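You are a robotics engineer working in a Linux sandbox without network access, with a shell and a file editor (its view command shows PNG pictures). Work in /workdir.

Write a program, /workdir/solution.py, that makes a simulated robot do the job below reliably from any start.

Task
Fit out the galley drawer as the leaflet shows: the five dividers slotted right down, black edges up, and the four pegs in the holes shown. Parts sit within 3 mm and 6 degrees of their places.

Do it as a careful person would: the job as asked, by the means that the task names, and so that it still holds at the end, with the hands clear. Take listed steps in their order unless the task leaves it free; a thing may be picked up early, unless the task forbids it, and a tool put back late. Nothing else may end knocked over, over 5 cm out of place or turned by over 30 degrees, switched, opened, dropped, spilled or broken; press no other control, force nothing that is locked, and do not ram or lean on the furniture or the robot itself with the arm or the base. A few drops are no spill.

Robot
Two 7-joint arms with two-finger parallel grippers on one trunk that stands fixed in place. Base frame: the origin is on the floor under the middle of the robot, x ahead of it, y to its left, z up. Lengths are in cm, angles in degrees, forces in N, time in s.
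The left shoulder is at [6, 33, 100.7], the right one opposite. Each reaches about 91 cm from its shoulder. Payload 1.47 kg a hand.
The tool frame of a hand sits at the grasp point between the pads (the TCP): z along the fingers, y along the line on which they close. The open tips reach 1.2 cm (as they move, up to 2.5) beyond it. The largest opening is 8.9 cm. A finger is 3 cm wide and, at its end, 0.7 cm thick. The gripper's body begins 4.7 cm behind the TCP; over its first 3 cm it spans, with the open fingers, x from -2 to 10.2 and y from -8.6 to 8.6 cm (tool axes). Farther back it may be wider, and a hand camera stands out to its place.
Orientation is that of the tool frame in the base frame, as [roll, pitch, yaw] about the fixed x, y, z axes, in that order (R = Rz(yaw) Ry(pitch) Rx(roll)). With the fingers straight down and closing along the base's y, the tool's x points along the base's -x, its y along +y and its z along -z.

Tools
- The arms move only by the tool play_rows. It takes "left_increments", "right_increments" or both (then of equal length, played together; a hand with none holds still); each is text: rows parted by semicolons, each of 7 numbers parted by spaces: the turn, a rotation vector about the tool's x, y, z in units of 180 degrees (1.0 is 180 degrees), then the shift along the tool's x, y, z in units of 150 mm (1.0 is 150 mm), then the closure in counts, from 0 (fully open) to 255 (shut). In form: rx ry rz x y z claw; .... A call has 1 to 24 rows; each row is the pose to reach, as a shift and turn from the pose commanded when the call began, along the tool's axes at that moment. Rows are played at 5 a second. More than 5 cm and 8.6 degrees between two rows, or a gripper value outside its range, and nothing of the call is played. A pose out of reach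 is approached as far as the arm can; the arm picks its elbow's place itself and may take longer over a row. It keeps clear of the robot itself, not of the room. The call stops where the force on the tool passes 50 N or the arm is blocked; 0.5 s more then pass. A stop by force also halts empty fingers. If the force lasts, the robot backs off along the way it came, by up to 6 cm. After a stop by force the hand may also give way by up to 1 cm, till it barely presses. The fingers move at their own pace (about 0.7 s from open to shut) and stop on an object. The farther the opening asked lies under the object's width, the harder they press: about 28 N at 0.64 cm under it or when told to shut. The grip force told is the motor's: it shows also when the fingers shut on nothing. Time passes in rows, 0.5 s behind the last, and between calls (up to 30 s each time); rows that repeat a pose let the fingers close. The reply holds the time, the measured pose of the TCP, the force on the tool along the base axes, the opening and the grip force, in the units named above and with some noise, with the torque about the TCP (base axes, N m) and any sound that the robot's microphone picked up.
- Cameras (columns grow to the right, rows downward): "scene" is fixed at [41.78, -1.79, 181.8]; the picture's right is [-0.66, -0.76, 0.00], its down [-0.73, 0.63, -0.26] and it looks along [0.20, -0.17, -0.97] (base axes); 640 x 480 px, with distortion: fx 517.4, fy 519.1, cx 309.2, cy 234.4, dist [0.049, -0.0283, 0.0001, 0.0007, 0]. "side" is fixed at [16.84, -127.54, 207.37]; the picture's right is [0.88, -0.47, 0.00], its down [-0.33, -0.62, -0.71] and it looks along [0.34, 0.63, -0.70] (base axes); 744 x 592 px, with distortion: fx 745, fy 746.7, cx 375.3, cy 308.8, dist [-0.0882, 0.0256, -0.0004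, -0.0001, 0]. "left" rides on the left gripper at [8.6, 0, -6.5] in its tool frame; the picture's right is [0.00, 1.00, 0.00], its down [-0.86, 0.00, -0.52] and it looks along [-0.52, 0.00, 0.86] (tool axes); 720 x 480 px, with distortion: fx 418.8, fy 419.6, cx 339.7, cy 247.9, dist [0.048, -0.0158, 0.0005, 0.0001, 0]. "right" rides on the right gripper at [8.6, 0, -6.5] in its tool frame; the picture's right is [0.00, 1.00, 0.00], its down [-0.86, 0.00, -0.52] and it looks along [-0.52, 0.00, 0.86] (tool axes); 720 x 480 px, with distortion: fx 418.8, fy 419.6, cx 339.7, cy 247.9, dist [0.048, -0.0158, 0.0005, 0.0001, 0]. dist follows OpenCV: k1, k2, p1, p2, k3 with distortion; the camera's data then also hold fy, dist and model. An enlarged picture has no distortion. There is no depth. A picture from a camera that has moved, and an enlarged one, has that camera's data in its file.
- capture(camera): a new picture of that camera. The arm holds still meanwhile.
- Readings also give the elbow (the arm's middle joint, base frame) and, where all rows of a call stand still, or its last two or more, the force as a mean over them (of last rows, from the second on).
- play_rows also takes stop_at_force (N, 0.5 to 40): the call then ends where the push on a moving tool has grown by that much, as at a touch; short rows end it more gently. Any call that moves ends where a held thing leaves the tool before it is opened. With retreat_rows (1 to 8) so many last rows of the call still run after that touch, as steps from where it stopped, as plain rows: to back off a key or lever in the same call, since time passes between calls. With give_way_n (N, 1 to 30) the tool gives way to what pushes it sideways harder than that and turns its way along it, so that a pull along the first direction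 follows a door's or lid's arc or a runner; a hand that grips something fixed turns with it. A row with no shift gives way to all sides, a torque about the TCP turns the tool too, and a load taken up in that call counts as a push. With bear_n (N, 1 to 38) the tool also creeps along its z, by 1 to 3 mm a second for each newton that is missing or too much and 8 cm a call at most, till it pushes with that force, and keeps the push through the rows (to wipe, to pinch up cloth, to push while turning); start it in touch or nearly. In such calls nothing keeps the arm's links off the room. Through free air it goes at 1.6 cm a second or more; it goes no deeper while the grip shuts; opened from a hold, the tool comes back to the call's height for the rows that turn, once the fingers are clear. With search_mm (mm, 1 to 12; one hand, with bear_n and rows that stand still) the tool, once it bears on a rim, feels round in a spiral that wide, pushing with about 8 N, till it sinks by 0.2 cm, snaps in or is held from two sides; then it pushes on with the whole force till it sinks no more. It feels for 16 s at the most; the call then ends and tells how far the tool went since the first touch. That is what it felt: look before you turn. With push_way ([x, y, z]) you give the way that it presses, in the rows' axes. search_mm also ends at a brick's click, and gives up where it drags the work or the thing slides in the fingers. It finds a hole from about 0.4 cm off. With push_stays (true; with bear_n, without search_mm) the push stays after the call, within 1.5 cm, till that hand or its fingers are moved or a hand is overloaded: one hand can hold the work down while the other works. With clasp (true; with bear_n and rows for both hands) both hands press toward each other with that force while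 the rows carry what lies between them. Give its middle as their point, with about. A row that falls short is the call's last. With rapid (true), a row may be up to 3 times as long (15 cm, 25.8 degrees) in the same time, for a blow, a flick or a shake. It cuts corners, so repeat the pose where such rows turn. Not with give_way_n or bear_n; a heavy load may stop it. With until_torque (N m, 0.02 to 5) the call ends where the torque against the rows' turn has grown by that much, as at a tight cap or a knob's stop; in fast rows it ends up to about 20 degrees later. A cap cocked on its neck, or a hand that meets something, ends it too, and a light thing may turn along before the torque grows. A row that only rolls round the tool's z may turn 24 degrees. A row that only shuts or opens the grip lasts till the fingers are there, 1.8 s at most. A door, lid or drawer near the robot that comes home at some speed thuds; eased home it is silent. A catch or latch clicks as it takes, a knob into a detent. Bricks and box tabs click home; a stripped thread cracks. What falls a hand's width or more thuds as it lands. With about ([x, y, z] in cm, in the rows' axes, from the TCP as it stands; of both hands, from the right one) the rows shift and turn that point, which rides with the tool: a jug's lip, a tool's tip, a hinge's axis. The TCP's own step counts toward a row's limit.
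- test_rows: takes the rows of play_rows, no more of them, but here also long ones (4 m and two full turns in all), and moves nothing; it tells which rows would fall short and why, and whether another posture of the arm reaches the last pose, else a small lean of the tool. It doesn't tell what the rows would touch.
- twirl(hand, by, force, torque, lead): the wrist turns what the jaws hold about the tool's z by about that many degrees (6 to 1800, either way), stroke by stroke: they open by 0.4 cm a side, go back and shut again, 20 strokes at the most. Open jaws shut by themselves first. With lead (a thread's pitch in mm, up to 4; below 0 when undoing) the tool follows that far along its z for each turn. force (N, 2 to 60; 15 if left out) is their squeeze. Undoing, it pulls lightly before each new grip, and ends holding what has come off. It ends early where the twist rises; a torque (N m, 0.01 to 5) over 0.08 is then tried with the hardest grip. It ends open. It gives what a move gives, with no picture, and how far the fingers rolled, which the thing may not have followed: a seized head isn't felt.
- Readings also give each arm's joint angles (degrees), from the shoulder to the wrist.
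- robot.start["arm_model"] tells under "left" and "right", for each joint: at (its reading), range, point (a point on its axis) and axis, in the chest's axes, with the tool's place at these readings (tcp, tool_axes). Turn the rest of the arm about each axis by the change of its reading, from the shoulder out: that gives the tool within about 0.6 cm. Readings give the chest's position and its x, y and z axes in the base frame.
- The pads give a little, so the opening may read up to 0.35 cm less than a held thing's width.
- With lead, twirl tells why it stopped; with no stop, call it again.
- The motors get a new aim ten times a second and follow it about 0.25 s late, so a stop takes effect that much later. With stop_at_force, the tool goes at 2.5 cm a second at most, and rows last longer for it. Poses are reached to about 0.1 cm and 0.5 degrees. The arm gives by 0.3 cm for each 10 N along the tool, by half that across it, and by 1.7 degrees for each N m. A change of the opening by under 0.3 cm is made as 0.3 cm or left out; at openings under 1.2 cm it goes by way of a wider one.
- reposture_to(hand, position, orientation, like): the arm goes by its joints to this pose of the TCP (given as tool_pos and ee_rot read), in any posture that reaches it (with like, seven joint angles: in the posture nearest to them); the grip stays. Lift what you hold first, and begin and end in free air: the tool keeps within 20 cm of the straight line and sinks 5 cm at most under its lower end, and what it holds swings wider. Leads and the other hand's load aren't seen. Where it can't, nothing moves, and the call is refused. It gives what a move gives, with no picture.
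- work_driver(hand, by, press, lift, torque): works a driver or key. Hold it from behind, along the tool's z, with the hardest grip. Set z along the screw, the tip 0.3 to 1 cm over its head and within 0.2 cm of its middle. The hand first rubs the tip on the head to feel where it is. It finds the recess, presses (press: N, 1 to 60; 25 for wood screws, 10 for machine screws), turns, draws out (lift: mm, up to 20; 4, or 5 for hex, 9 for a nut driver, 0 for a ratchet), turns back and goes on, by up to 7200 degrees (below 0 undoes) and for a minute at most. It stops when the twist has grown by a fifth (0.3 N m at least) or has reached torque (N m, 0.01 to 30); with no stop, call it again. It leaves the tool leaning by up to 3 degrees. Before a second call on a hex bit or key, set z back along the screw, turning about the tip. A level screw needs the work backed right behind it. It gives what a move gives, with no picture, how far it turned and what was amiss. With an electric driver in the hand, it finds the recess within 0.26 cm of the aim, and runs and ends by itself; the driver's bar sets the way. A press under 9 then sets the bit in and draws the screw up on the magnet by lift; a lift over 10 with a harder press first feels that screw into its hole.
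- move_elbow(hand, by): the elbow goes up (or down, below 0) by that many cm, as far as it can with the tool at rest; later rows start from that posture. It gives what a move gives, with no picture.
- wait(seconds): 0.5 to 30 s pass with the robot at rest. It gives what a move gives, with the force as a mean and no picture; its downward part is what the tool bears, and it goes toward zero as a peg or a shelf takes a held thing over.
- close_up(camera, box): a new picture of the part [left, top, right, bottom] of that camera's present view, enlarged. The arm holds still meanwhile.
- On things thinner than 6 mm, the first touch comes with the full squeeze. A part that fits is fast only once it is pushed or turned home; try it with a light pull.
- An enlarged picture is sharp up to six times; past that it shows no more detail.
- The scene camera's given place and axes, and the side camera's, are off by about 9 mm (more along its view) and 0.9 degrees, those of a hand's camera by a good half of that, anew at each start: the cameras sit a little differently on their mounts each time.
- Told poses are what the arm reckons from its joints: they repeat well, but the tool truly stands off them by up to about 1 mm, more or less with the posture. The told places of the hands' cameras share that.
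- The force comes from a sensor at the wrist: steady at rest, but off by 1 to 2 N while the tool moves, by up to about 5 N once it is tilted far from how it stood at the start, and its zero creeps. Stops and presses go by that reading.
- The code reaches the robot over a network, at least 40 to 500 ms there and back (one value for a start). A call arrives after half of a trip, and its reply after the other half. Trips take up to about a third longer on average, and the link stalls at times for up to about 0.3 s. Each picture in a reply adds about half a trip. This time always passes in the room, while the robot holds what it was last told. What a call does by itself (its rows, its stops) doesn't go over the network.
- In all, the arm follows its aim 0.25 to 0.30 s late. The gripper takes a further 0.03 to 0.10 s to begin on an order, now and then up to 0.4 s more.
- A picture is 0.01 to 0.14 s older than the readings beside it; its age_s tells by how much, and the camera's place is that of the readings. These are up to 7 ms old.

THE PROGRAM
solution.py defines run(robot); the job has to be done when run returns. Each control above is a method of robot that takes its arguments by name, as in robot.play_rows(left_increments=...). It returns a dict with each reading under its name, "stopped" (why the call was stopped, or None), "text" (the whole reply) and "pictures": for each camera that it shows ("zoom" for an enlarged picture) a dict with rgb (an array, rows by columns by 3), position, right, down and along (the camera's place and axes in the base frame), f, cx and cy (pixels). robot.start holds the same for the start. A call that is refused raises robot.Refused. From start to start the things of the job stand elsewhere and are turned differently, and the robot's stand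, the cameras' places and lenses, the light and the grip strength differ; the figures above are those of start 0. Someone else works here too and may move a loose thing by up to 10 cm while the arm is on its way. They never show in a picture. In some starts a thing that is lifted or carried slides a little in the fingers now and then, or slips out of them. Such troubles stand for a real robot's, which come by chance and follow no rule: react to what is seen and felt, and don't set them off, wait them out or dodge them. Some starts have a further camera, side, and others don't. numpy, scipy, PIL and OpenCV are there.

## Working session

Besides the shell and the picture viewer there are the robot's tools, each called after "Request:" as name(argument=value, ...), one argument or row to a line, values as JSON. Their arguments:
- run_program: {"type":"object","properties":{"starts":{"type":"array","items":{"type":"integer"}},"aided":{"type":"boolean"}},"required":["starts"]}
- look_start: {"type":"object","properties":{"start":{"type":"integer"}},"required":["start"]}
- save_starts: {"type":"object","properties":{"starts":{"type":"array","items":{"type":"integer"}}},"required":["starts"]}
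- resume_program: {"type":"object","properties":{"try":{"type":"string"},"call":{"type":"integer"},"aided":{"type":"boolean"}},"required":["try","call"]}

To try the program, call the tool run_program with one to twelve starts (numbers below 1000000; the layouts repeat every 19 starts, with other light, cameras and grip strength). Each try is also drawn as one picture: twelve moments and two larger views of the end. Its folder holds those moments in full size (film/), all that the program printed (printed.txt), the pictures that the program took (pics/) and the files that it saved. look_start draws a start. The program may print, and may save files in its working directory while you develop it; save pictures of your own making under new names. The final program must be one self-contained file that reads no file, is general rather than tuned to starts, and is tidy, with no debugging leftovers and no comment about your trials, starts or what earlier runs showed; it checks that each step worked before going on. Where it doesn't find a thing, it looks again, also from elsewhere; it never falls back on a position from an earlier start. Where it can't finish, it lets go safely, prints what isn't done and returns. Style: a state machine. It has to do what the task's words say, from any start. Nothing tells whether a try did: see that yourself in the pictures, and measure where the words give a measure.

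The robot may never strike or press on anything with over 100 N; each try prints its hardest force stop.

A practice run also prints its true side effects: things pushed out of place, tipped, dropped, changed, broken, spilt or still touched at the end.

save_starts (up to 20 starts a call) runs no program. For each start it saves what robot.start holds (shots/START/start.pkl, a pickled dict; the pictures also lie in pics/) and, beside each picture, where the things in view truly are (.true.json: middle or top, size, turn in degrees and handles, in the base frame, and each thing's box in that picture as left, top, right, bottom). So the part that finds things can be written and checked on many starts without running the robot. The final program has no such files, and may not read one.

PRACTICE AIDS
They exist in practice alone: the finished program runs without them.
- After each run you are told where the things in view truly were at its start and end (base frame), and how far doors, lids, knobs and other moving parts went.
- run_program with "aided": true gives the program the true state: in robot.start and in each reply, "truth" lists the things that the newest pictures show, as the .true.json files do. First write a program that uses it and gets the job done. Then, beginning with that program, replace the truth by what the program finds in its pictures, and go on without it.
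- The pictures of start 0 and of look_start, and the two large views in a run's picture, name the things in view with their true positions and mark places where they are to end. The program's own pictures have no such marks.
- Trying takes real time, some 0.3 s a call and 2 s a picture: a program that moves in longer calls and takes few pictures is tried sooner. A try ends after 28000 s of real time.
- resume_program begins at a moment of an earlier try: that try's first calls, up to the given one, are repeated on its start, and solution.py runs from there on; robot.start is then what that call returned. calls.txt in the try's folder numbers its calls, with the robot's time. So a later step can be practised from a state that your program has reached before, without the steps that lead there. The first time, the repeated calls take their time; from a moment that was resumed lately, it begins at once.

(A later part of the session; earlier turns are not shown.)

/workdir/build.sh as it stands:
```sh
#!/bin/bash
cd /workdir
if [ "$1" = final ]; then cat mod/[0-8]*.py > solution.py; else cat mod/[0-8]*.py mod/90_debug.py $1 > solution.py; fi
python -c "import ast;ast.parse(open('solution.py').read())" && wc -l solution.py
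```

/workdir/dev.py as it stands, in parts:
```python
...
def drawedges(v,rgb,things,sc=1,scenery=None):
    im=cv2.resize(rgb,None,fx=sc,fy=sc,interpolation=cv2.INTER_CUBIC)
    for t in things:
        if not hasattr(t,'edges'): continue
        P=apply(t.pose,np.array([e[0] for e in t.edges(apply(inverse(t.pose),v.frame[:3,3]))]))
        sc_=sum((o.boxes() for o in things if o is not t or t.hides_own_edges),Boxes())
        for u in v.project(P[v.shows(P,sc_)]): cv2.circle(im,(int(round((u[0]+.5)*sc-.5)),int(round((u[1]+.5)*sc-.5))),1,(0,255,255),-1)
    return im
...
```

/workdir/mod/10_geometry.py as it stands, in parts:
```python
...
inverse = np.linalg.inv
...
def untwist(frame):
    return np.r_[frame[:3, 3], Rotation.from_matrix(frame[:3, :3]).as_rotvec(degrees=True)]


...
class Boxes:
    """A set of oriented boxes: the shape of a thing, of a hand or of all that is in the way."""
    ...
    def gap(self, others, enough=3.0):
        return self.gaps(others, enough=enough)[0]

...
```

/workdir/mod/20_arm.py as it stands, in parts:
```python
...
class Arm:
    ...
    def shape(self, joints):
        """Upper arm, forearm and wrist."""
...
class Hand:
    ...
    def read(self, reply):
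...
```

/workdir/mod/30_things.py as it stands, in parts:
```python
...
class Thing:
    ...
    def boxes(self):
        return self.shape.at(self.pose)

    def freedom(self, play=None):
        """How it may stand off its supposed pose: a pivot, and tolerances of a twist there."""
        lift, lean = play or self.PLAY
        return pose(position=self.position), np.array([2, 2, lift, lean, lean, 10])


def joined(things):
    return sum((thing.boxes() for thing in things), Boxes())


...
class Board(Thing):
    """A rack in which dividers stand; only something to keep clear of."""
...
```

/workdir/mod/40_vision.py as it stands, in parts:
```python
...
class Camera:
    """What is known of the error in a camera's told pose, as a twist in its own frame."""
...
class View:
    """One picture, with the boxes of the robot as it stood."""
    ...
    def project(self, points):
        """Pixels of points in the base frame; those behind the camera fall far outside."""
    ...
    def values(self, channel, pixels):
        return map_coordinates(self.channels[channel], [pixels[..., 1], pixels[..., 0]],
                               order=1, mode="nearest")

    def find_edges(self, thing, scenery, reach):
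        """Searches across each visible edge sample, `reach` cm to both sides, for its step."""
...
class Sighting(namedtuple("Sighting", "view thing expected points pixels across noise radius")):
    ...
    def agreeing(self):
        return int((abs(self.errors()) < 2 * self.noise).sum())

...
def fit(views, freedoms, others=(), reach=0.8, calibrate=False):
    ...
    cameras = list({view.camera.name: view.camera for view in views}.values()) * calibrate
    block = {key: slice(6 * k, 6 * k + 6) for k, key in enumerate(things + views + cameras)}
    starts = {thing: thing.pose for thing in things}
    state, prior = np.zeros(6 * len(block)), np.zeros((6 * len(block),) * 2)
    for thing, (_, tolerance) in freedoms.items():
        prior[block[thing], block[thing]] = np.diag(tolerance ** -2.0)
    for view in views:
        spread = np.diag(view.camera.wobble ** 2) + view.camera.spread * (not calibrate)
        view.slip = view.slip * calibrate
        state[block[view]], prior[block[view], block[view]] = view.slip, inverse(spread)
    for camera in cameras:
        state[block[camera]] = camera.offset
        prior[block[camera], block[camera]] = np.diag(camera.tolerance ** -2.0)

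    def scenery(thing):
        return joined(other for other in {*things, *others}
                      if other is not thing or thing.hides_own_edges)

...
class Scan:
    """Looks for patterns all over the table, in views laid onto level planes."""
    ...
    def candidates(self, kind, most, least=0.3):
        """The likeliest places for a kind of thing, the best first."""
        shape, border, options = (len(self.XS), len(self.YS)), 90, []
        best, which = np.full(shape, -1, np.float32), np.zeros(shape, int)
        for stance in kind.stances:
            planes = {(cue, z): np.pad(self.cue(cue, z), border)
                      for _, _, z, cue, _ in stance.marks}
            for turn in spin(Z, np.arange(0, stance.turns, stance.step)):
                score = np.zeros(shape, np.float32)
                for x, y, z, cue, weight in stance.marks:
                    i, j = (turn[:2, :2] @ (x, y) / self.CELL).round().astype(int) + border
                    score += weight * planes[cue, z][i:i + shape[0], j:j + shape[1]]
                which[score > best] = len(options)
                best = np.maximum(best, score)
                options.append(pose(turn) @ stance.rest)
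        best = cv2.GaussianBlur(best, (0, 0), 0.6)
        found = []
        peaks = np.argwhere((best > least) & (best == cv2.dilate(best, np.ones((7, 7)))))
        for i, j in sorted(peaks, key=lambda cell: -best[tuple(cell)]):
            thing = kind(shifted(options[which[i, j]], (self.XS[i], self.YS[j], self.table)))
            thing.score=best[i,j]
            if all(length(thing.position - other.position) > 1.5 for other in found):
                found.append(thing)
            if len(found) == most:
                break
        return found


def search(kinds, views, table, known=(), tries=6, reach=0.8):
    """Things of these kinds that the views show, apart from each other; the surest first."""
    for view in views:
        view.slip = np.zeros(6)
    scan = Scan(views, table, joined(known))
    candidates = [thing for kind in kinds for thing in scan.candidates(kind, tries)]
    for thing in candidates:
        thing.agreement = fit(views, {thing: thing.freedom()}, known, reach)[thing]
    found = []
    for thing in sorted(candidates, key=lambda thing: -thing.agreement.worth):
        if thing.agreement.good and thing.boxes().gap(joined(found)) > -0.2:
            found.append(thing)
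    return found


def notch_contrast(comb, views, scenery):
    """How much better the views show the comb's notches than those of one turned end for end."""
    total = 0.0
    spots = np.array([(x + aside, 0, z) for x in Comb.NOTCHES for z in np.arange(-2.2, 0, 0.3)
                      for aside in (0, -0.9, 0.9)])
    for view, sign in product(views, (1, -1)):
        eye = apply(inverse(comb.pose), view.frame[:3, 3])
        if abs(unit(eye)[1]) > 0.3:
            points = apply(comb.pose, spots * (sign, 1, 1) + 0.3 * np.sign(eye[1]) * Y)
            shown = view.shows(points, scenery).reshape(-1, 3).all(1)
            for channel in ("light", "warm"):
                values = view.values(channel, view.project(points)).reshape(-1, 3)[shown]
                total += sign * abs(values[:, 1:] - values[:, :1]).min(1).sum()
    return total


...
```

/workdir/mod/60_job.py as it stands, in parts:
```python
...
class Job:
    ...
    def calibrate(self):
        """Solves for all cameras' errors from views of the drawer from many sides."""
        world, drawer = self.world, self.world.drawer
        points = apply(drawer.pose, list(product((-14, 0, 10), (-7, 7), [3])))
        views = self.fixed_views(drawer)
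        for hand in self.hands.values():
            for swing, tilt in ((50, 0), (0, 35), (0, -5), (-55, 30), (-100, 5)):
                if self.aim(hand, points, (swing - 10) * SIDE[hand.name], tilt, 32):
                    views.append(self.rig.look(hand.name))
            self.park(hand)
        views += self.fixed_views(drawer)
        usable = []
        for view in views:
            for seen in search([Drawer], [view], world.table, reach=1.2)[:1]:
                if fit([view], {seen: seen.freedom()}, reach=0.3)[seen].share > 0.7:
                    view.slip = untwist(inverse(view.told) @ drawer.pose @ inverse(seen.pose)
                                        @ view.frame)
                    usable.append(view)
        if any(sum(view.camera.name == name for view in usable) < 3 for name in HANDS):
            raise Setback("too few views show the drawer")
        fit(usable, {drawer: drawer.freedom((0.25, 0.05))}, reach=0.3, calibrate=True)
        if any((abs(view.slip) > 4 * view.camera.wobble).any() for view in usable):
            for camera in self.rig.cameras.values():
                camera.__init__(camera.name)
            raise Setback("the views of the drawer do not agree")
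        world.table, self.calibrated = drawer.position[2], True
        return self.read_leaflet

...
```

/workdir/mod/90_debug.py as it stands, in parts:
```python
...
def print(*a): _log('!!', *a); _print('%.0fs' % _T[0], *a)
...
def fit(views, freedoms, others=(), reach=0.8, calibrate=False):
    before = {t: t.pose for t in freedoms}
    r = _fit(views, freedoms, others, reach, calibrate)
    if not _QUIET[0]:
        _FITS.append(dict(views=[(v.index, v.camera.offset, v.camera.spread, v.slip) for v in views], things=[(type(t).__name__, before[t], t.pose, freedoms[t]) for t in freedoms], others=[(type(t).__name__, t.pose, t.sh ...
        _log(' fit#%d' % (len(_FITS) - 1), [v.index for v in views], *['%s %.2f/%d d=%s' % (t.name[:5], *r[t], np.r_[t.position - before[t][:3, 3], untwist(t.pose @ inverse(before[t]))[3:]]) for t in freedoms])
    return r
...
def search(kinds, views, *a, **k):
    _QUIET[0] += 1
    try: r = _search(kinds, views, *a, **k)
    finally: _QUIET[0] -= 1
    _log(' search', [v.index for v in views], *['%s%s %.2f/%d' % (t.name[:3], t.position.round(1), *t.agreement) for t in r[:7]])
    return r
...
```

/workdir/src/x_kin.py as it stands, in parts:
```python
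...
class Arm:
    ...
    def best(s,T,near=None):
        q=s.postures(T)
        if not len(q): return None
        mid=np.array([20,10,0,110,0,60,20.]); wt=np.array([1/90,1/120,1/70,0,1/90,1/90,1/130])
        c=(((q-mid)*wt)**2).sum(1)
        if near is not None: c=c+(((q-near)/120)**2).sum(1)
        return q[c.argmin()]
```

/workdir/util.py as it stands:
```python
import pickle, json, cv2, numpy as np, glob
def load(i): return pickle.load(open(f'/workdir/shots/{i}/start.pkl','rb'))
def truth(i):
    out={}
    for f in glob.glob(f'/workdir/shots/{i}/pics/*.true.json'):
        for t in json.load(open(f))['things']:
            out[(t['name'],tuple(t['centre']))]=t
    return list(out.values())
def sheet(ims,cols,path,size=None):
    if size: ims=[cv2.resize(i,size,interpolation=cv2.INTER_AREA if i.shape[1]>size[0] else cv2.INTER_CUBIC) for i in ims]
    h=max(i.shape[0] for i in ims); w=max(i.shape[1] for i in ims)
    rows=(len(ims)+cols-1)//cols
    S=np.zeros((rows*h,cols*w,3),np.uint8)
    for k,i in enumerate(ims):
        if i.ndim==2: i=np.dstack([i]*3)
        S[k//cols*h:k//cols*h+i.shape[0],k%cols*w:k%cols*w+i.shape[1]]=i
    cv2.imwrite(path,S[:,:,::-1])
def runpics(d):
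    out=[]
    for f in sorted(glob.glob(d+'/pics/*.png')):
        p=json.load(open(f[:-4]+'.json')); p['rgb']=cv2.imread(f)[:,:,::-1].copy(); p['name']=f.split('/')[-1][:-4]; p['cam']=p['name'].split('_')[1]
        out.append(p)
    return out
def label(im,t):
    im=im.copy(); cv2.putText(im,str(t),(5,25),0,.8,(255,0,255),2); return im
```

View /workdir/runs/007_start16/film.png

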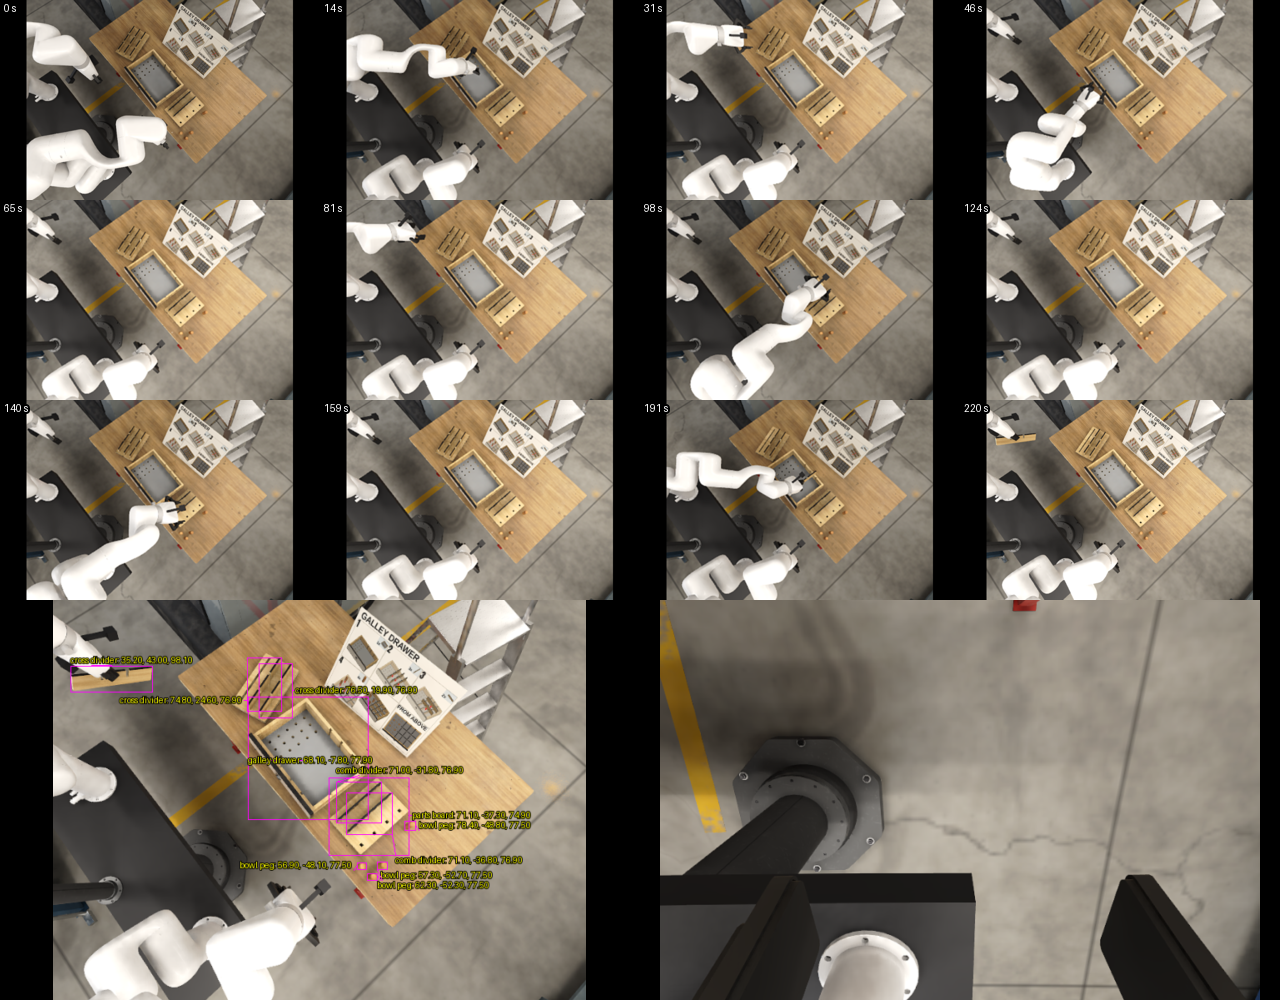

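```bash
cd /workdir && cat >> dev.py <<'EOF'

# ---- replay of logged runs
class Replay:
    def __init__(s,run):
        s.dir=glob.glob('/workdir/runs/%03d_*'%run)[0]; s.P,s.F=pickle.load(open(s.dir+'/fits.pkl','rb')); s.cams={}
    def rgb(s,k): return cv2.imdecode(s.P[k]['png'],1)[...,::-1].copy()
    def view(s,k):
        p=s.P[k]; c=s.cams.setdefault(p['cam'],Camera(p['cam'])); v=View(c,dict(p,rgb=s.rgb(k)),Boxes(*p['shape'])); v.index=k; return v
    def load(s,n,after=False):
        f=s.F[n]; views=[]
        for k,off,spread,slip in f['views']:
            v=s.view(k); v.camera.offset=off; v.camera.spread=spread; v.slip=slip*after; views.append(v)
        fr={globals()[t](a if after else b):free for t,b,a,free in f['things']}; others=[]
        for t,p,frames,halves in f['others']:
            o=Board(p,1,1) if t=='Board' else globals()[t](p); o.shape=Boxes(frames,halves); others.append(o)
        return views,fr,others,f['reach']
    def draw(s,views,things,others,path,cols=2,size=(720,480),crop=None):
        ims=[]
        for v in views:
            im=drawedges(v,s.rgb(v.index),list(things)+list(others),2)
            if crop is not None:
                u=v.project(crop)*2; lo=np.clip(u.min(0)-40,0,v.size*2-50).astype(int); hi=np.clip(u.max(0)+40,lo+50,v.size*2).astype(int); im=im[lo[1]:hi[1],lo[0]:hi[0]]
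            k=min(size[0]/im.shape[1],size[1]/im.shape[0]); im=cv2.resize(im,None,fx=k,fy=k,interpolation=cv2.INTER_AREA if k<1 else cv2.INTER_CUBIC)
            ims.append(label(im,'%d %s'%(v.index,v.camera.name)))
        sheet(ims,cols,path)
EOF
cat > tmp/a1.py <<'EOF'
exec(open('/workdir/dev.py').read())
R=Replay(7)
views,fr,others,reach=R.load(20,True)
R.draw(views,fr,others,'tmp/a.png')
for t in truth(16): print(t['name'],t['centre'],t.get('yaw'))
print(load(16)['pictures'].keys())
EOF
python tmp/a1.py
```

```text
galley drawer [68.1, -7.8, 77.9] -93.0
cross divider [73.1, 29.3, 76.9] 19.0
cross divider [74.8, 24.6, 76.9] 19.0
cross divider [76.5, 19.9, 76.9] 19.0
comb divider [71.0, -31.8, 76.9] 0.0
comb divider [71.1, -36.8, 76.9] 0.0
bowl peg [57.3, -52.7, 77.5] -171.0
bowl peg [56.9, -48.1, 77.5] -91.0
bowl peg [62.3, -52.3, 77.5] -108.0
bowl peg [78.4, -48.8, 77.5] -90.0
parts board [71.1, -37.3, 74.9] -90.0
dict_keys(['scene', 'right', 'left', 'side'])
```

View /workdir/tmp/a.png

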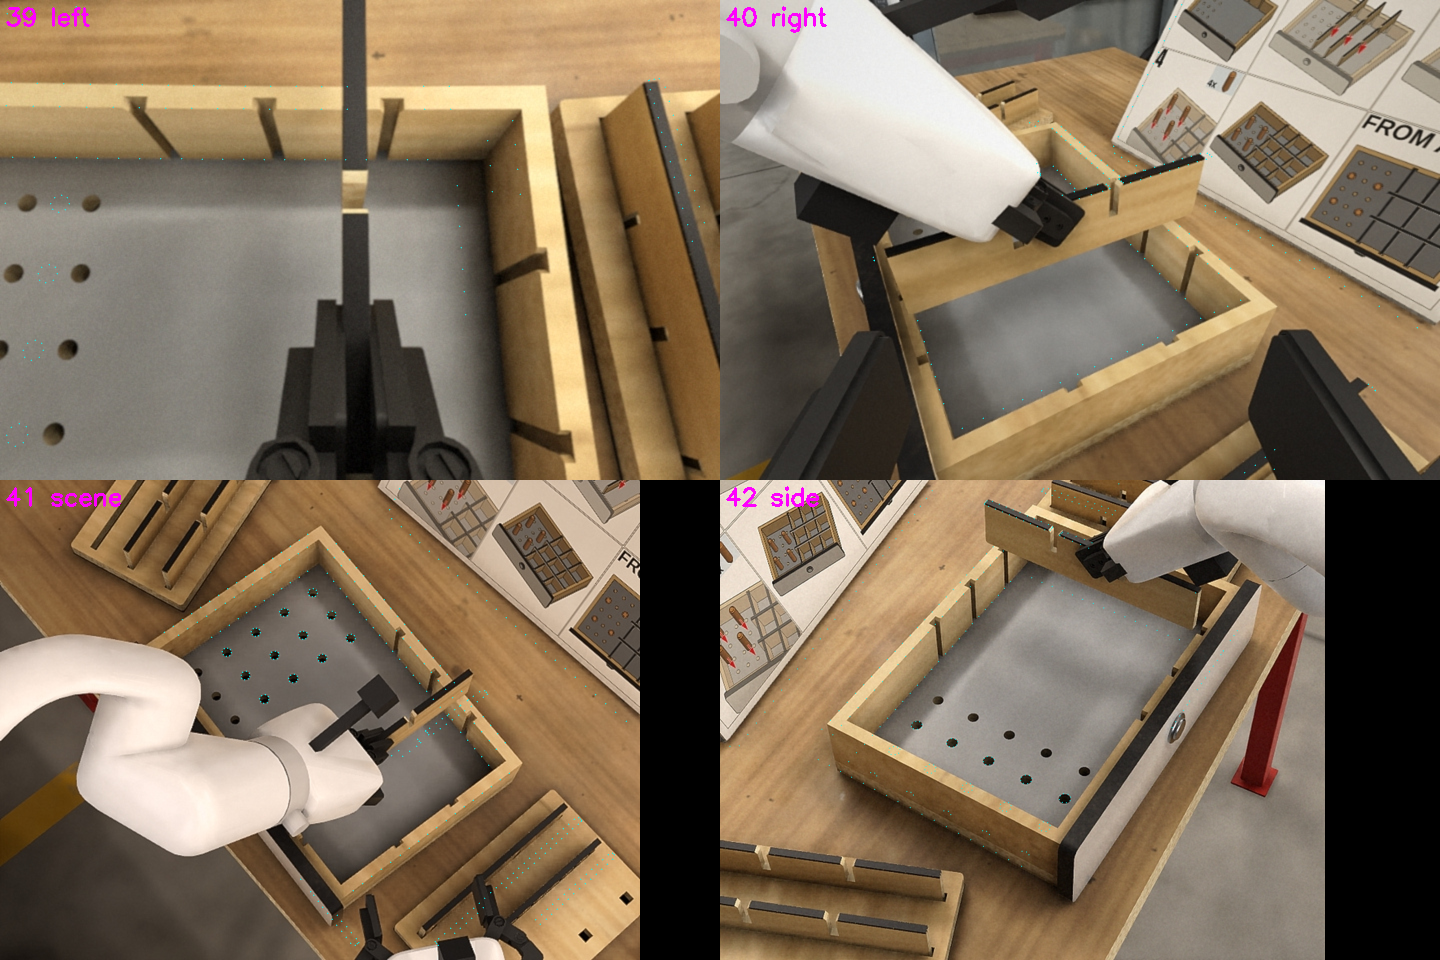

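```bash
cd /workdir && sed -i 's/if fit(\[view\], {seen: seen.freedom()}, reach=0.3)\[seen\].share > 0.7:/if fit([view], {seen: seen.freedom()}, reach=1.2)[seen].share > 0.7:/' mod/60_job.py && cat > tmp/a1.py <<'EOF'
exec(open('/workdir/dev.py').read())
R=Replay(7)
views=[R.view(k) for k in range(3,17)]
drawer=search([Drawer],[R.view(2)],74,reach=1.2)[0]
usable=[]
for view in views:
    for seen in search([Drawer], [view], 74, reach=1.2)[:1]:
        a=fit([view], {seen: seen.freedom()}, reach=1.2)[seen]
        print(view.index,view.camera.name,a)
        if a.share > 0.7:
            view.slip = untwist(inverse(view.told) @ drawer.pose @ inverse(seen.pose) @ view.frame)
            usable.append(view)
print(fit(usable, {drawer: drawer.freedom((0.25, 0.05))}, reach=0.3, calibrate=True))
print(drawer.position, {n:c.offset for n,c in R.cams.items()})
print([abs(v.slip/v.camera.wobble).max().round(1) for v in usable])
pickle.dump((drawer.pose,{n:(c.offset,c.spread) for n,c in R.cams.items()}),open('tmp/cal7.pkl','wb'))
cal={n:(c.offset,c.spread) for n,c in R.cams.items()}
for n in (18,20,22):
    views,fr,others,reach=R.load(n)
    for k,(o,s) in cal.items(): R.cams[k].offset=o; R.cams[k].spread=s
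    for t in list(fr)+others:
        if type(t) is Drawer: t.pose=drawer.pose
    b={t:t.pose for t in fr}
    print(fit(views,fr,others,reach).values(),[untwist(inverse(b[t])@t.pose) for t in fr],[t.position for t in fr])
    if n==20: R.draw(views,fr,others,'tmp/a.png')
EOF
python tmp/a1.py
```

```text
3 scene Agreement(share=0.5437262357414449, count=143)
4 side Agreement(share=0.96, count=216)
5 left Agreement(share=0.9025157232704403, count=287)
6 left Agreement(share=0.9608540925266904, count=270)
7 left Agreement(share=0.9294478527607362, count=303)
8 left Agreement(share=0.9427609427609428, count=280)
9 left Agreement(share=0.8798586572438163, count=249)
10 right Agreement(share=0.9323076923076923, count=303)
11 right Agreement(share=0.9676258992805755, count=269)
12 right Agreement(share=0.9529780564263323, count=304)
13 right Agreement(share=0.9642857142857143, count=270)
14 right Agreement(share=0.9572953736654805, count=269)
15 scene Agreement(share=0.5475285171102662, count=144)
16 side Agreement(share=0.9555555555555556, count=215)
{<__main__.Drawer object at 0x7f7d104dc6e0>: Agreement(share=0.951764705882353, count=3236)}
[69.12 -7.79 74.02] {'scene': array([0., 0., 0., 0., 0., 0.]), 'side': array([ 0.08, -0.66,  0.13, -0.82, -0.32,  0.39]), 'left': array([-0.41,  0.28,  0.08,  0.29,  0.12, -0.  ]), 'right': array([-0.49,  0.21,  0.37, -0.48,  0.08,  0.23])}
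[np.float64(0.0), np.float64(0.6), np.float64(0.4), np.float64(0.4), np.float64(0.6), np.float64(0.4), np.float64(0.9), np.float64(0.6), np.float64(0.8), np.float64(0.5), np.float64(0.7), np.float64(0.0)]
dict_values([Agreement(share=0.7542372881355932, count=89)]) [array([-0.03,  0.01, -0.07, -0.12,  0.04, -0.13])] [array([73.09, 29.39, 76.83])]
dict_values([Agreement(share=0.7108843537414966, count=418), Agreement(share=0.6695652173913044, count=77)]) [array([ 0.05, -0.  ,  0.  , -0.  , -0.  ,  0.01]), array([-0.21,  0.07,  0.14,  0.01, -0.75, -0.14])] [array([69.11, -7.84, 74.02]), array([ 68.88, -15.73,  85.56])]
dict_values([Agreement(share=0.7243697478991596, count=431), Agreement(share=0.6379310344827587, count=74)]) [array([ 0.05,  0.02,  0.  , -0.  , -0.  ,  0.07]), array([-0.2 ,  0.08,  0.17, -0.01, -0.68, -0.11])] [array([69.13, -7.84, 74.02]), array([ 68.43, -15.68,  85.53])]
```

```bash
cd /workdir && python - <<'EOF'
import re
p='mod/40_vision.py'; s=open(p).read()
s=s.replace("        view.slip = view.slip * calibrate\n","")
s=s.replace("            thing.score=best[i,j]\n","")
old=s[s.index("def search("):s.index("def notch_contrast")]
new='''def search(kinds, views, table, known=(), tries=6, reach=0.8):
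    """Things of these kinds that the views show, apart from each other; the surest first."""
    def set_slips(slips):
        for view, slip in zip(views, slips):
            view.slip = slip

    set_slips(np.zeros((len(views), 6)))
    scan, trials = Scan(views, table, joined(known)), []
    for thing in [thing for kind in kinds for thing in scan.candidates(kind, tries)]:
        set_slips(np.zeros((len(views), 6)))
        thing.agreement = fit(views, {thing: thing.freedom()}, known, reach)[thing]
        trials.append((thing, [view.slip for view in views]))
    found = []
    for thing, slips in sorted(trials, key=lambda trial: -trial[0].agreement.worth):
        if thing.agreement.good and thing.boxes().gap(joined(found)) > -0.2:
            if not found:
                set_slips(slips)
            found.append(thing)
    return found


'''
s=s.replace(old,new); open(p,'w').write(s)
p='mod/60_job.py'; s=open(p).read()
s=s.replace("if fit([view], {seen: seen.freedom()}, reach=1.2)[seen].share > 0.7:","if seen.agreement.share > 0.7:")
open(p,'w').write(s)
EOF
sed -i 's/a=fit(\[view\], {seen: seen.freedom()}, reach=1.2)\[seen\]/a=seen.agreement/; s/^        print(view.index.*$//' tmp/a1.py
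cat >> tmp/a1.py <<'EOF'
    for v in views:
        for t in fr:
            s=v.find_edges(t,joined(o for o in [*fr,*others] if o is not t or t.hides_own_edges),0.06); print('   ',v.camera.name,t.name,s.expected,len(s.points),s.agreeing(),v.slip)
EOF
python tmp/a1.py
```

```text
{<__main__.Drawer object at 0x7fec17654830>: Agreement(share=0.9543949044585988, count=3746)}
[69.12 -7.79 74.02] {'scene': array([-0.09,  0.22,  0.77, -0.4 ,  0.52, -0.37]), 'side': array([ 0.07, -0.67,  0.13, -0.82, -0.31,  0.39]), 'left': array([-0.41,  0.27,  0.08,  0.29,  0.12,  0.  ]), 'right': array([-0.49,  0.21,  0.36, -0.48,  0.08,  0.23])}
[np.float64(0.0), np.float64(0.0), np.float64(0.5), np.float64(0.4), np.float64(0.4), np.float64(0.5), np.float64(0.4), np.float64(0.9), np.float64(0.6), np.float64(0.8), np.float64(0.5), np.float64(0.7), np.float64(0.0), np.float64(0.0)]
dict_values([Agreement(share=0.8793103448275862, count=102)]) [array([-0.02,  0.  , -0.08,  0.06, -0.09, -0.07])] [array([73.11, 29.39, 76.82])]
    left cross divider 19 19 15 [-0.04  0.   -0.   -0.   -0.    0.04]
    scene cross divider 54 54 49 [-0.16  0.04 -0.03  0.01  0.08  0.04]
    side cross divider 44 44 39 [-0.02 -0.03 -0.   -0.   -0.   -0.01]
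dict_values([Agreement(share=0.9376053962900506, count=556), Agreement(share=0.8347826086956521, count=96)]) [array([ 0.04, -0.  ,  0.  , -0.  , -0.  ,  0.03]), array([-0.22,  0.06,  0.14,  0.01, -0.82, -0.11])] [array([69.11, -7.83, 74.02]), array([ 68.87, -15.74,  85.55])]
    left drawer 102 102 90 [-0.03 -0.04  0.06  0.02 -0.01 -0.06]
    left cross divider 0 0 0 [-0.03 -0.04  0.06  0.02 -0.01 -0.06]
    right drawer 90 90 82 [-0.05 -0.01 -0.05 -0.06  0.06 -0.02]
    right cross divider 38 38 34 [-0.05 -0.01 -0.05 -0.06  0.06 -0.02]
    scene drawer 222 221 213 [ 0.06 -0.06 -0.02 -0.04 -0.02 -0.04]
    scene cross divider 34 34 30 [ 0.06 -0.06 -0.02 -0.04 -0.02 -0.04]
    side drawer 179 179 170 [ 0.07 -0.03  0.02 -0.01 -0.03 -0.01]
    side cross divider 43 41 33 [ 0.07 -0.03  0.02 -0.01 -0.03 -0.01]
dict_values([Agreement(share=0.9436152570480929, count=569), Agreement(share=0.8260869565217391, count=95)]) [array([ 0.04,  0.02,  0.  , -0.  , -0.  ,  0.07]), array([-0.21,  0.06,  0.15, -0.  , -0.84, -0.03])] [array([69.13, -7.83, 74.02]), array([ 68.41, -15.7 ,  85.51])]
    left drawer 105 105 96 [-0.   -0.02  0.04  0.03  0.01 -0.06]
    left cross divider 0 0 0 [-0.   -0.02  0.04  0.03  0.01 -0.06]
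    right drawer 97 95 88 [-0.08 -0.02 -0.05 -0.09  0.07 -0.05]
    right cross divider 38 38 32 [-0.08 -0.02 -0.05 -0.09  0.07 -0.05]
    scene drawer 223 222 215 [ 0.14 -0.09 -0.02 -0.05 -0.04 -0.07]
    scene cross divider 34 34 30 [ 0.14 -0.09 -0.02 -0.05 -0.04 -0.07]
    side drawer 179 179 171 [ 0.12 -0.05  0.02 -0.01 -0.06 -0.04]
    side cross divider 43 41 33 [ 0.12 -0.05  0.02 -0.01 -0.06 -0.04]
```

```bash
cd /workdir && sed -i 's/(leave > 0) \& (enter < 0.9))/(leave > 0) \& (leave < 1))/' mod/10_geometry.py && python tmp/a1.py | tail -9 && cat tmp/x.py && ./build.sh tmp/x.py
```

```text
dict_values([Agreement(share=0.937791601866252, count=603), Agreement(share=0.7894736842105263, count=120)]) [array([ 0.04,  0.02,  0.  , -0.  , -0.  ,  0.07]), array([-0.19,  0.05,  0.15,  0.07, -0.86, -0.03])] [array([69.13, -7.83, 74.02]), array([ 68.43, -15.71,  85.5 ])]
    left drawer 143 143 128 [-0.05  0.01  0.02  0.1   0.12 -0.05]
    left cross divider 34 32 27 [-0.05  0.01  0.02  0.1   0.12 -0.05]
    right drawer 98 96 89 [-0.07 -0.01 -0.05 -0.09  0.07 -0.04]
    right cross divider 38 38 32 [-0.07 -0.01 -0.05 -0.09  0.07 -0.04]
    scene drawer 223 222 215 [ 0.25 -0.08 -0.   -0.04 -0.1  -0.07]
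    scene cross divider 34 34 28 [ 0.25 -0.08 -0.   -0.04 -0.1  -0.07]
    side drawer 179 179 171 [ 0.12 -0.06  0.01 -0.01 -0.06 -0.04]
    side cross divider 43 41 33 [ 0.12 -0.06  0.01 -0.01 -0.06 -0.04]
Job.MOST_SETBACKS=3
1793 solution.py
```

Request:
run_program(
  starts=[16,1],
)

```text
start 16: the program ran to its end; ended at 372 s after 224 calls; force stops 0; side effects: none; picture: runs/008_start16/film.png
truly, at the start (base frame, cm): galley drawer middle [68.1, -7.8, 77.9], turned -93.0 degrees; cross divider middle [73.1, 29.3, 76.9], turned 19.0 degrees; cross divider middle [74.8, 24.6, 76.9], turned 19.0 degrees; cross divider middle [76.5, 19.9, 76.9], turned 19.0 degrees; comb divider middle [71.0, -31.8, 76.9], turned 0.0 degrees; comb divider middle [71.1, -36.8, 76.9], turned 0.0 degrees; bowl peg middle [57.3, -52.7, 77.5], turned -171.0 degrees; bowl peg middle [56.9, -48.1, 77.5], turned -91.0 degrees; bowl peg middle [62.3, -52.3, 77.5], turned -108.0 degrees; bowl peg middle [78.4, -48.8, 77.5], turned -90.0 degrees; parts board middle [71.1, -37.3, 74.9], turned -90.0 degrees
truly, at the end (base frame, cm): galley drawer middle [68.1, -7.8, 77.9], turned -93.0 degrees; cross divider middle [69.3, -5.9, 78.1], turned -3.0 degrees; cross divider middle [69.0, -11.9, 78.1], turned -3.0 degrees; cross divider middle [68.7, -17.9, 78.1], turned -3.0 degrees; comb divider middle [71.0, -31.8, 76.9], turned 0.0 degrees; comb divider middle [71.1, -36.8, 76.9], turned 0.0 degrees; bowl peg middle [57.3, -52.7, 77.5], turned -171.0 degrees; bowl peg middle [56.9, -48.1, 77.5], turned -91.0 degrees; bowl peg middle [62.3, -52.3, 77.5], turned -108.0 degrees; bowl peg middle [78.4, -48.8, 77.5], turned -90.0 degrees; parts board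 middle [71.1, -37.3, 74.9], turned -90.0 degrees
231s choose: no cross divider can be brought to its place
319s insert: the cross divider is not in its place
364s choose: no cross divider can be brought to its place
372s Not done: cross divider at (-2, 0) in the drawer
372s Not done: comb divider at (6.38, 3.6) in the drawer
372s Not done: comb divider at (6.38, -3.6) in the drawer
372s Not done: peg at (-13.5, 4) in the drawer
372s Not done: peg at (-6.5, 4) in the drawer
372s Not done: peg at (-13.5, -4) in the drawer
372s Not done: peg at (-6.5, -4) in the drawer
END t=372 cpu=50 setbacks=3 open=7

start 1: the program ran to its end; ended at 284 s after 166 calls; force stops 0; side effects: none; picture: runs/008_start1/film.png
truly, at the start (base frame, cm): galley drawer middle [71.5, 12.1, 77.9], turned -90.0 degrees; cross divider middle [73.5, 47.4, 76.9], turned -12.0 degrees; cross divider middle [72.5, 42.5, 76.9], turned -12.0 degrees; cross divider middle [71.4, 37.7, 76.9], turned -12.0 degrees; comb divider middle [72.0, -13.0, 76.9], turned 0.0 degrees; comb divider middle [72.0, -18.0, 76.9], turned 0.0 degrees; bowl peg middle [56.3, -18.9, 77.5], turned -137.0 degrees; bowl peg middle [70.1, -33.2, 77.5], turned -102.0 degrees; bowl peg middle [66.0, -31.8, 77.5], turned -90.0 degrees; bowl peg middle [88.8, -24.5, 77.5], turned 8.0 degrees
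truly, at the end (base frame, cm): galley drawer middle [63.9, 10.3, 77.9], turned -90.0 degrees; cross divider middle [73.5, 47.4, 76.9], turned -12.0 degrees; cross divider middle [65.0, 0.3, 78.1], turned 0.0 degrees; cross divider middle [71.4, 37.7, 76.9], turned -12.0 degrees; comb divider middle [72.0, -13.0, 76.9], turned 0.0 degrees; comb divider middle [72.0, -18.0, 76.9], turned 0.0 degrees; bowl peg middle [56.3, -18.9, 77.5], turned -137.0 degrees; bowl peg middle [70.1, -33.2, 77.5], turned -102.0 degrees; bowl peg middle [66.0, -31.8, 77.5], turned -90.0 degrees; bowl peg middle [88.8, -24.5, 77.5], turned 8.0 degrees
141s choose: no cross divider can be brought to its place
178s choose: no cross divider can be brought to its place
284s choose: no cross divider can be brought to its place
284s Not done: cross divider at (4, 0) in the drawer
284s Not done: cross divider at (-2, 0) in the drawer
284s Not done: comb divider at (6.38, 3.6) in the drawer
284s Not done: comb divider at (6.38, -3.6) in the drawer
284s Not done: peg at (-13.5, 4) in the drawer
284s Not done: peg at (-6.5, 4) in the drawer
284s Not done: peg at (-13.5, -4) in the drawer
284s Not done: peg at (-6.5, -4) in the drawer
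END t=284 cpu=45 setbacks=3 open=8
```

```bash
cd /workdir && grep -v repose runs/008_start16/log.txt | cut -c1-260 | awk '/STATE read_leaflet/{f=1} f' | head -100
```

```text
  63.4 STATE read_leaflet
  63.4  search [17] lea[94.5 -9.8 74. ] 0.81/55
  63.4  fit#1 [17] leafl 0.81/55 d=[-0. -0.  0.  0. -0. -0.]
  63.4 HOLES [(-13.5, 4.0), (-6.5, 4.0), (-13.5, -4.0), (-6.5, -4.0)]
  63.4 STATE find_parts
  63.4  fit#2 [18, 19] drawe 0.96/467 d=[ 0.    0.06  0.   -0.    0.   -0.  ]
  90.7  search [18, 19, 20, 21, 22] com[ 71.2 -36.7  76.8] 0.99/230 com[ 71.1 -31.7  76.8] 0.91/211 cro[76.5 20.  76.9] 0.89/198 cro[73.1 29.5 76.9] 0.88/195 cro[74.8 24.7 76.9] 0.86/192 com[77.2 66.6 76.9] 0.67/20
  90.7  search [18, 19, 20, 21, 22] peg[ 62.4 -52.1  77.8] 0.71/157 peg[ 57.1 -47.8  78. ] 0.60/152 peg[ 78.6 -48.7  77.7] 0.60/150
 111.1  search [18, 19, 20, 21, 22, 23, 24, 25, 26] com[ 71.2 -36.7  76.8] 1.00/330 com[ 71.1 -31.7  76.8] 0.95/334 com[72.  29.1 77.1] 0.89/246 cro[76.5 20.  76.9] 0.88/312 cro[74.8 24.7 76.9] 0.86/312
 111.1  search [18, 19, 20, 21, 22, 23, 24, 25, 26] peg[ 62.3 -52.2  77.7] 0.95/266 peg[ 78.5 -48.7  77.7] 0.86/324 peg[ 57.  -48.   77.7] 0.59/183
 111.1 STATE choose
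 111.1 STATE pick left cross divider at (10, 0) in the drawer cost 4.7 tool [6.39 0.   2.56] [-0.31 -0.   -0.95]
 120.8   grip left 2.6 -> 2.6 [-0.3  0.8 -0.2]
 123.9  fit#3 [27, 28, 29] cross 0.88/144 d=[-0.05 -0.07 -0.09 -0.1  -0.21  0.02]
 125.9   slide left True to [68.33 17.14 86.04] err [ 0.01 -0.    0.01] rot 0.21 F [0.  0.8 0. ] w 2.6 slack 13.8
 130.3   slide left True to [70.39 17.82 79.38] err [-0.01 -0.06 -0.01] rot 0.58 F [-0.5  0.5  0. ] w 2.6 slack 12.3
 131.6   grip left 0 -> 0.64 [-0.5  0.5  0. ]
 135.3   slide left True to [70.37 17.78 86.55] err [-0.06  0.03  0.06] rot 0.00 F [-0.3  0.6 -0.7] w 0.64 slack 11.9
 135.3 STATE carry
 138.9 STATE insert
 144.8  fit#4 [30, 31, 32, 33] drawe 0.93/548 d=[-0.   -0.09  0.    0.    0.    0.04]
 144.8  fit#5 [30, 31, 32, 33] drawe 0.92/550 d=[ 0.   -0.02 -0.    0.    0.   -0.04] cross 0.84/146 d=[ 0.11  0.06  0.15 -0.07 -0.36  0.13]
 148.7   slide left True to [ 62.12 -17.53  86.78] err [-0.05 -0.05  0.01] rot 0.34 F [-0.2  0.3 -0.5] w 0.64 slack 2.0
 149.9  fit#6 [34, 35, 36, 37] drawe 0.95/504 d=[-0.    0.03  0.    0.    0.    0.04]
 149.9  fit#7 [34, 35, 36, 37] drawe 0.95/502 d=[-0.01 -0.01 -0.    0.    0.   -0.06] cross 0.85/144 d=[-0.05  0.01 -0.02 -0.09  0.01 -0.02]
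 152.7   slide left True to [ 62.17 -17.53  86.8 ] err [ 0.   -0.09 -0.01] rot 0.41 F [-0.4  0.6 -0.2] w 0.64 slack 1.7
 160.6   slide left True to [ 62.17 -17.62  80.49] err [0.02 0.03 0.08] rot 0.36 F [-0.1  2.8 -0.1] w 0.64 slack 2.3
 161.7   grip left 1.6 -> 1.59 [0.  0.7 0.1]
 165.2   slide left True to [ 60.05 -17.55  87.18] err [-0.    0.02  0.03] rot 0.10 F [0.1 0.6 0. ] w 1.59 slack 3.3
 166.4  fit#8 [38, 39, 40, 41] drawe 0.96/598 d=[ 0.    0.    0.   -0.    0.    0.06]
 166.4  fit#9 [38, 39, 40, 41] drawe 0.96/597 d=[ 0.   -0.01  0.    0.    0.   -0.05] cross 0.65/138 d=[ 0.14  0.05 -0.06  2.35 -0.16 -0.03]
 175.7 STATE choose
 175.7 STATE pick left cross divider at (4, 0) in the drawer cost 1.7 tool [-1.85  0.    2.5 ] [ 0.53 -0.   -0.85]
 178.2   grip left 2.6 -> 2.6 [-0.3  0.   0.2]
 181.8  fit#10 [42, 43, 44] cross 0.84/123 d=[-0.07 -0.04  0.04 -0.06 -0.18  0.05]
 183.8   slide left True to [69.49 22.83 85.35] err [ 0.07 -0.01 -0.06] rot 0.10 F [-0.2  0.3 -0.1] w 2.6 slack 18.4
 188.1   slide left True to [73.   24.05 79.41] err [-0.11 -0.09  0.04] rot 0.10 F [ 0.2  0.7 -0.3] w 2.6 slack 15.4
 189.4   grip left 0 -> 0.64 [ 0.1  0.7 -0.1]
 193.2   slide left True to [72.88 23.96 86.66] err [0.01 0.07 0.05] rot 0.10 F [-0.2  1.  -0.9] w 0.64 slack 15.4
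 193.2 STATE carry
 196.6 STATE insert
 202.0  fit#11 [45, 46, 47, 48] drawe 0.94/567 d=[-0.    0.    0.    0.   -0.    0.04]
 202.0  fit#12 [45, 46, 47, 48] drawe 0.93/562 d=[-0.02  0.01  0.   -0.   -0.   -0.05] cross 0.78/119 d=[ 0.13  0.04 -0.13  0.05 -0.05 -0.01]
 205.9   slide left True to [ 66.91 -11.75  86.96] err [ 0.    0.01 -0.1 ] rot 0.28 F [ 0.   0.5 -0.3] w 0.64 slack 6.6
 207.1  fit#13 [49, 50, 51, 52] drawe 0.94/553 d=[ 0.02 -0.01 -0.    0.    0.    0.07]
 207.1  fit#14 [49, 50, 51, 52] drawe 0.93/546 d=[-0.01  0.    0.   -0.    0.   -0.04] cross 0.77/115 d=[ 0.01  0.03  0.05  0.06 -0.05  0.1 ]
 209.8   slide left True to [ 66.92 -11.78  86.91] err [-0.04  0.04 -0.  ] rot 0.45 F [-0.4  0.7 -0.3] w 0.64 slack 6.7
 217.7   slide left True to [ 66.88 -11.74  80.61] err [ 0.07 -0.02  0.07] rot 0.00 F [0.2 0.3 0.3] w 0.64 slack 6.8
 218.8   grip left 1.6 -> 1.59 [0.1 0.8 0. ]
 222.4   slide left True to [ 63.19 -11.49  86.58] err [-0.02 -0.02  0.  ] rot 0.00 F [ 0.1  0.5 -0.3] w 1.59 slack 9.6
 223.6  fit#15 [53, 54, 55, 56] drawe 0.95/654 d=[ 0.01 -0.    0.    0.    0.    0.05]
 223.6  fit#16 [53, 54, 55, 56] drawe 0.94/652 d=[-0.    0.    0.   -0.    0.   -0.05] cross 0.70/146 d=[ 0.1  -0.08 -0.05 -1.34 -0.07  0.12]
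 230.7 STATE choose
 230.7 !! choose: no cross divider can be brought to its place
 230.7 STATE recover
 230.7 STATE find_parts
 230.7  fit#17 [57, 58] drawe 0.95/452 d=[ 0.01  0.09  0.   -0.    0.    0.04]
 247.0  search [57, 58, 59, 60, 61] com[ 71.2 -36.7  76.8] 0.99/229 com[ 71.1 -31.7  76.8] 0.91/210 com[74.1 29.8 77. ] 0.88/153
 247.0  search [57, 58, 59, 60, 61] peg[ 62.3 -52.2  77.7] 0.91/201 peg[ 57.  -47.8  78.1] 0.69/175 peg[ 57.4 -52.7  77.6] 0.56/123
 269.7  search [57, 58, 59, 60, 61, 62, 63, 64, 65] com[ 71.2 -36.7  76.8] 0.99/327 com[ 71.1 -31.7  76.8] 0.95/338 cro[73.2 29.4 76.9] 0.86/312
 269.7  search [57, 58, 59, 60, 61, 62, 63, 64, 65] peg[ 62.3 -52.2  77.7] 0.91/258 peg[ 57.  -47.9  77.9] 0.72/224 peg[ 57.3 -52.7  77.6] 0.71/198
 269.7 STATE choose
 269.7 STATE pick left cross divider at (-2, 0) in the drawer cost 1.5 tool [0.65 0.   2.5 ] [-0.53 -0.   -0.85]
 277.9   grip left 2.6 -> 2.6 [-0.4  0.8 -0.5]
 281.0  fit#18 [66, 67, 68] cross 0.88/131 d=[-0.07 -0.07  0.05 -0.02  0.02  0.  ]
 283.1   slide left True to [68.98 27.93 85.36] err [-0.04 -0.   -0.07] rot 0.21 F [-0.2  0.8 -0.4] w 2.6 slack 20.1
 287.4   slide left True to [72.47 29.16 79.42] err [-0.03 -0.02  0.04] rot 0.19 F [-0.2  0.5 -0.4] w 2.6 slack 16.7
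 288.5   grip left 0 -> 0.64 [-0.2  0.4 -0.3]
 292.2   slide left True to [72.45 29.14 86.64] err [ 0.05 -0.03  0.06] rot 0.10 F [-0.3  0.9 -1.2] w 0.64 slack 16.6
 292.2 STATE carry
 295.6 STATE insert
 302.2  fit#19 [69, 70, 71, 72] drawe 0.93/475 d=[ 0.   -0.07  0.    0.    0.   -0.02]
 302.2  fit#20 [69, 70, 71, 72] drawe 0.91/470 d=[-0.   -0.01  0.   -0.    0.   -0.01] cross 0.83/117 d=[ 0.02  0.06 -0.04  0.04 -0.18  0.11]
 305.3   slide left True to [68.56 -5.84 86.87] err [-0.02  0.03 -0.  ] rot 0.31 F [-0.5  0.5 -0.6] w 0.64 slack 9.0
 313.1   slide left True to [68.54 -5.81 80.57] err [ 0.07 -0.03  0.07] rot 0.10 F [-0.7  1.2  0.3] w 0.64 slack 9.0
 314.3   grip left 1.6 -> 1.59 [-0.1  0.7 -0.2]
 317.8   slide left True to [64.93 -5.66 86.59] err [-0.03  0.04 -0.11] rot 0.10 F [-0.2  0.8 -0.2] w 1.59 slack 12.0
 319.0  fit#21 [73, 74, 75, 76] drawe 0.95/548 d=[ 0.01  0.01  0.   -0.    0.    0.02]
 319.0  fit#22 [73, 74, 75, 76] drawe 0.95/542 d=[-0. -0.  0.  0.  0.  0.] cross 0.30/61 d=[ 0.01  0.14  0.25 -2.51  2.15 -1.45]
 319.0 !! insert: the cross divider is not in its place
 319.0 STATE recover
 319.0 STATE find_parts
 327.4  fit#23 [77, 78] drawe 0.94/446 d=[-0.    0.07  0.   -0.    0.    0.  ]
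 343.7  search [77, 78, 79, 80, 81] com[ 71.2 -36.7  76.8] 0.99/230 com[ 71.1 -31.7  76.8] 0.90/208 com[77.2 66.6 76.9] 0.70/21
 343.7  search [77, 78, 79, 80, 81] peg[ 78.5 -48.7  77.7] 0.88/222 peg[ 57.4 -52.5  77.8] 0.72/158
 364.1  search [77, 78, 79, 80, 81, 82, 83, 84, 85] com[ 71.2 -36.7  76.8] 0.99/327 com[ 71.1 -31.7  76.8] 0.94/332 com[71.8 25.9 77.7] 0.93/269 com[71.2 30.8 76.9] 0.60/172
 364.1  search [77, 78, 79, 80, 81, 82, 83, 84, 85] peg[ 78.5 -48.7  77.7] 0.91/341 peg[ 62.3 -52.3  77.6] 0.88/248 peg[ 56.9 -48.1  77.7] 0.59/183
 364.1 STATE choose
 364.1 !! choose: no cross divider can be brought to its place
 364.1 STATE finish
 372.4 !! Not done: cross divider at (-2, 0) in the drawer
 372.4 !! Not done: comb divider at (6.38, 3.6) in the drawer
 372.4 !! Not done: comb divider at (6.38, -3.6) in the drawer
 372.4 !! Not done: peg at (-13.5, 4) in the drawer
 372.4 !! Not done: peg at (-6.5, 4) in the drawer
 372.4 !! Not done: peg at (-13.5, -4) in the drawer
 372.4 !! Not done: peg at (-6.5, -4) in the drawer
```

```bash
cd /workdir && cat > tmp/a1.py <<'EOF'
exec(open('/workdir/dev.py').read())
R=Replay(8); print(R.dir)
EOF
sed -i "s/def __init__(s,run):/def __init__(s,run,start='*'):/; s/%03d_\*'%run/%03d_start%s'%(run,start)/" dev.py
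sed -i 's/cv2.circle(im,(int(round((u\[0\]+.5)\*sc-.5)),int(round((u\[1\]+.5)\*sc-.5))),1,/cv2.circle(im,(int(round((u[0]+.5)*sc-.5)),int(round((u[1]+.5)*sc-.5))),2,/' dev.py
cat > tmp/a1.py <<'EOF'
exec(open('/workdir/dev.py').read())
R=Replay(8,16)
views,fr,others,reach=R.load(22,False)
R.draw(views,[t for t in fr if type(t) is Cross],[],'tmp/a.png')
ims=[label(R.rgb(k),k) for k in (79,80,81,82,83,85)]
sheet(ims,3,'tmp/b.png',(600,400))
EOF
python tmp/a1.py
```

```text
(no output)
```

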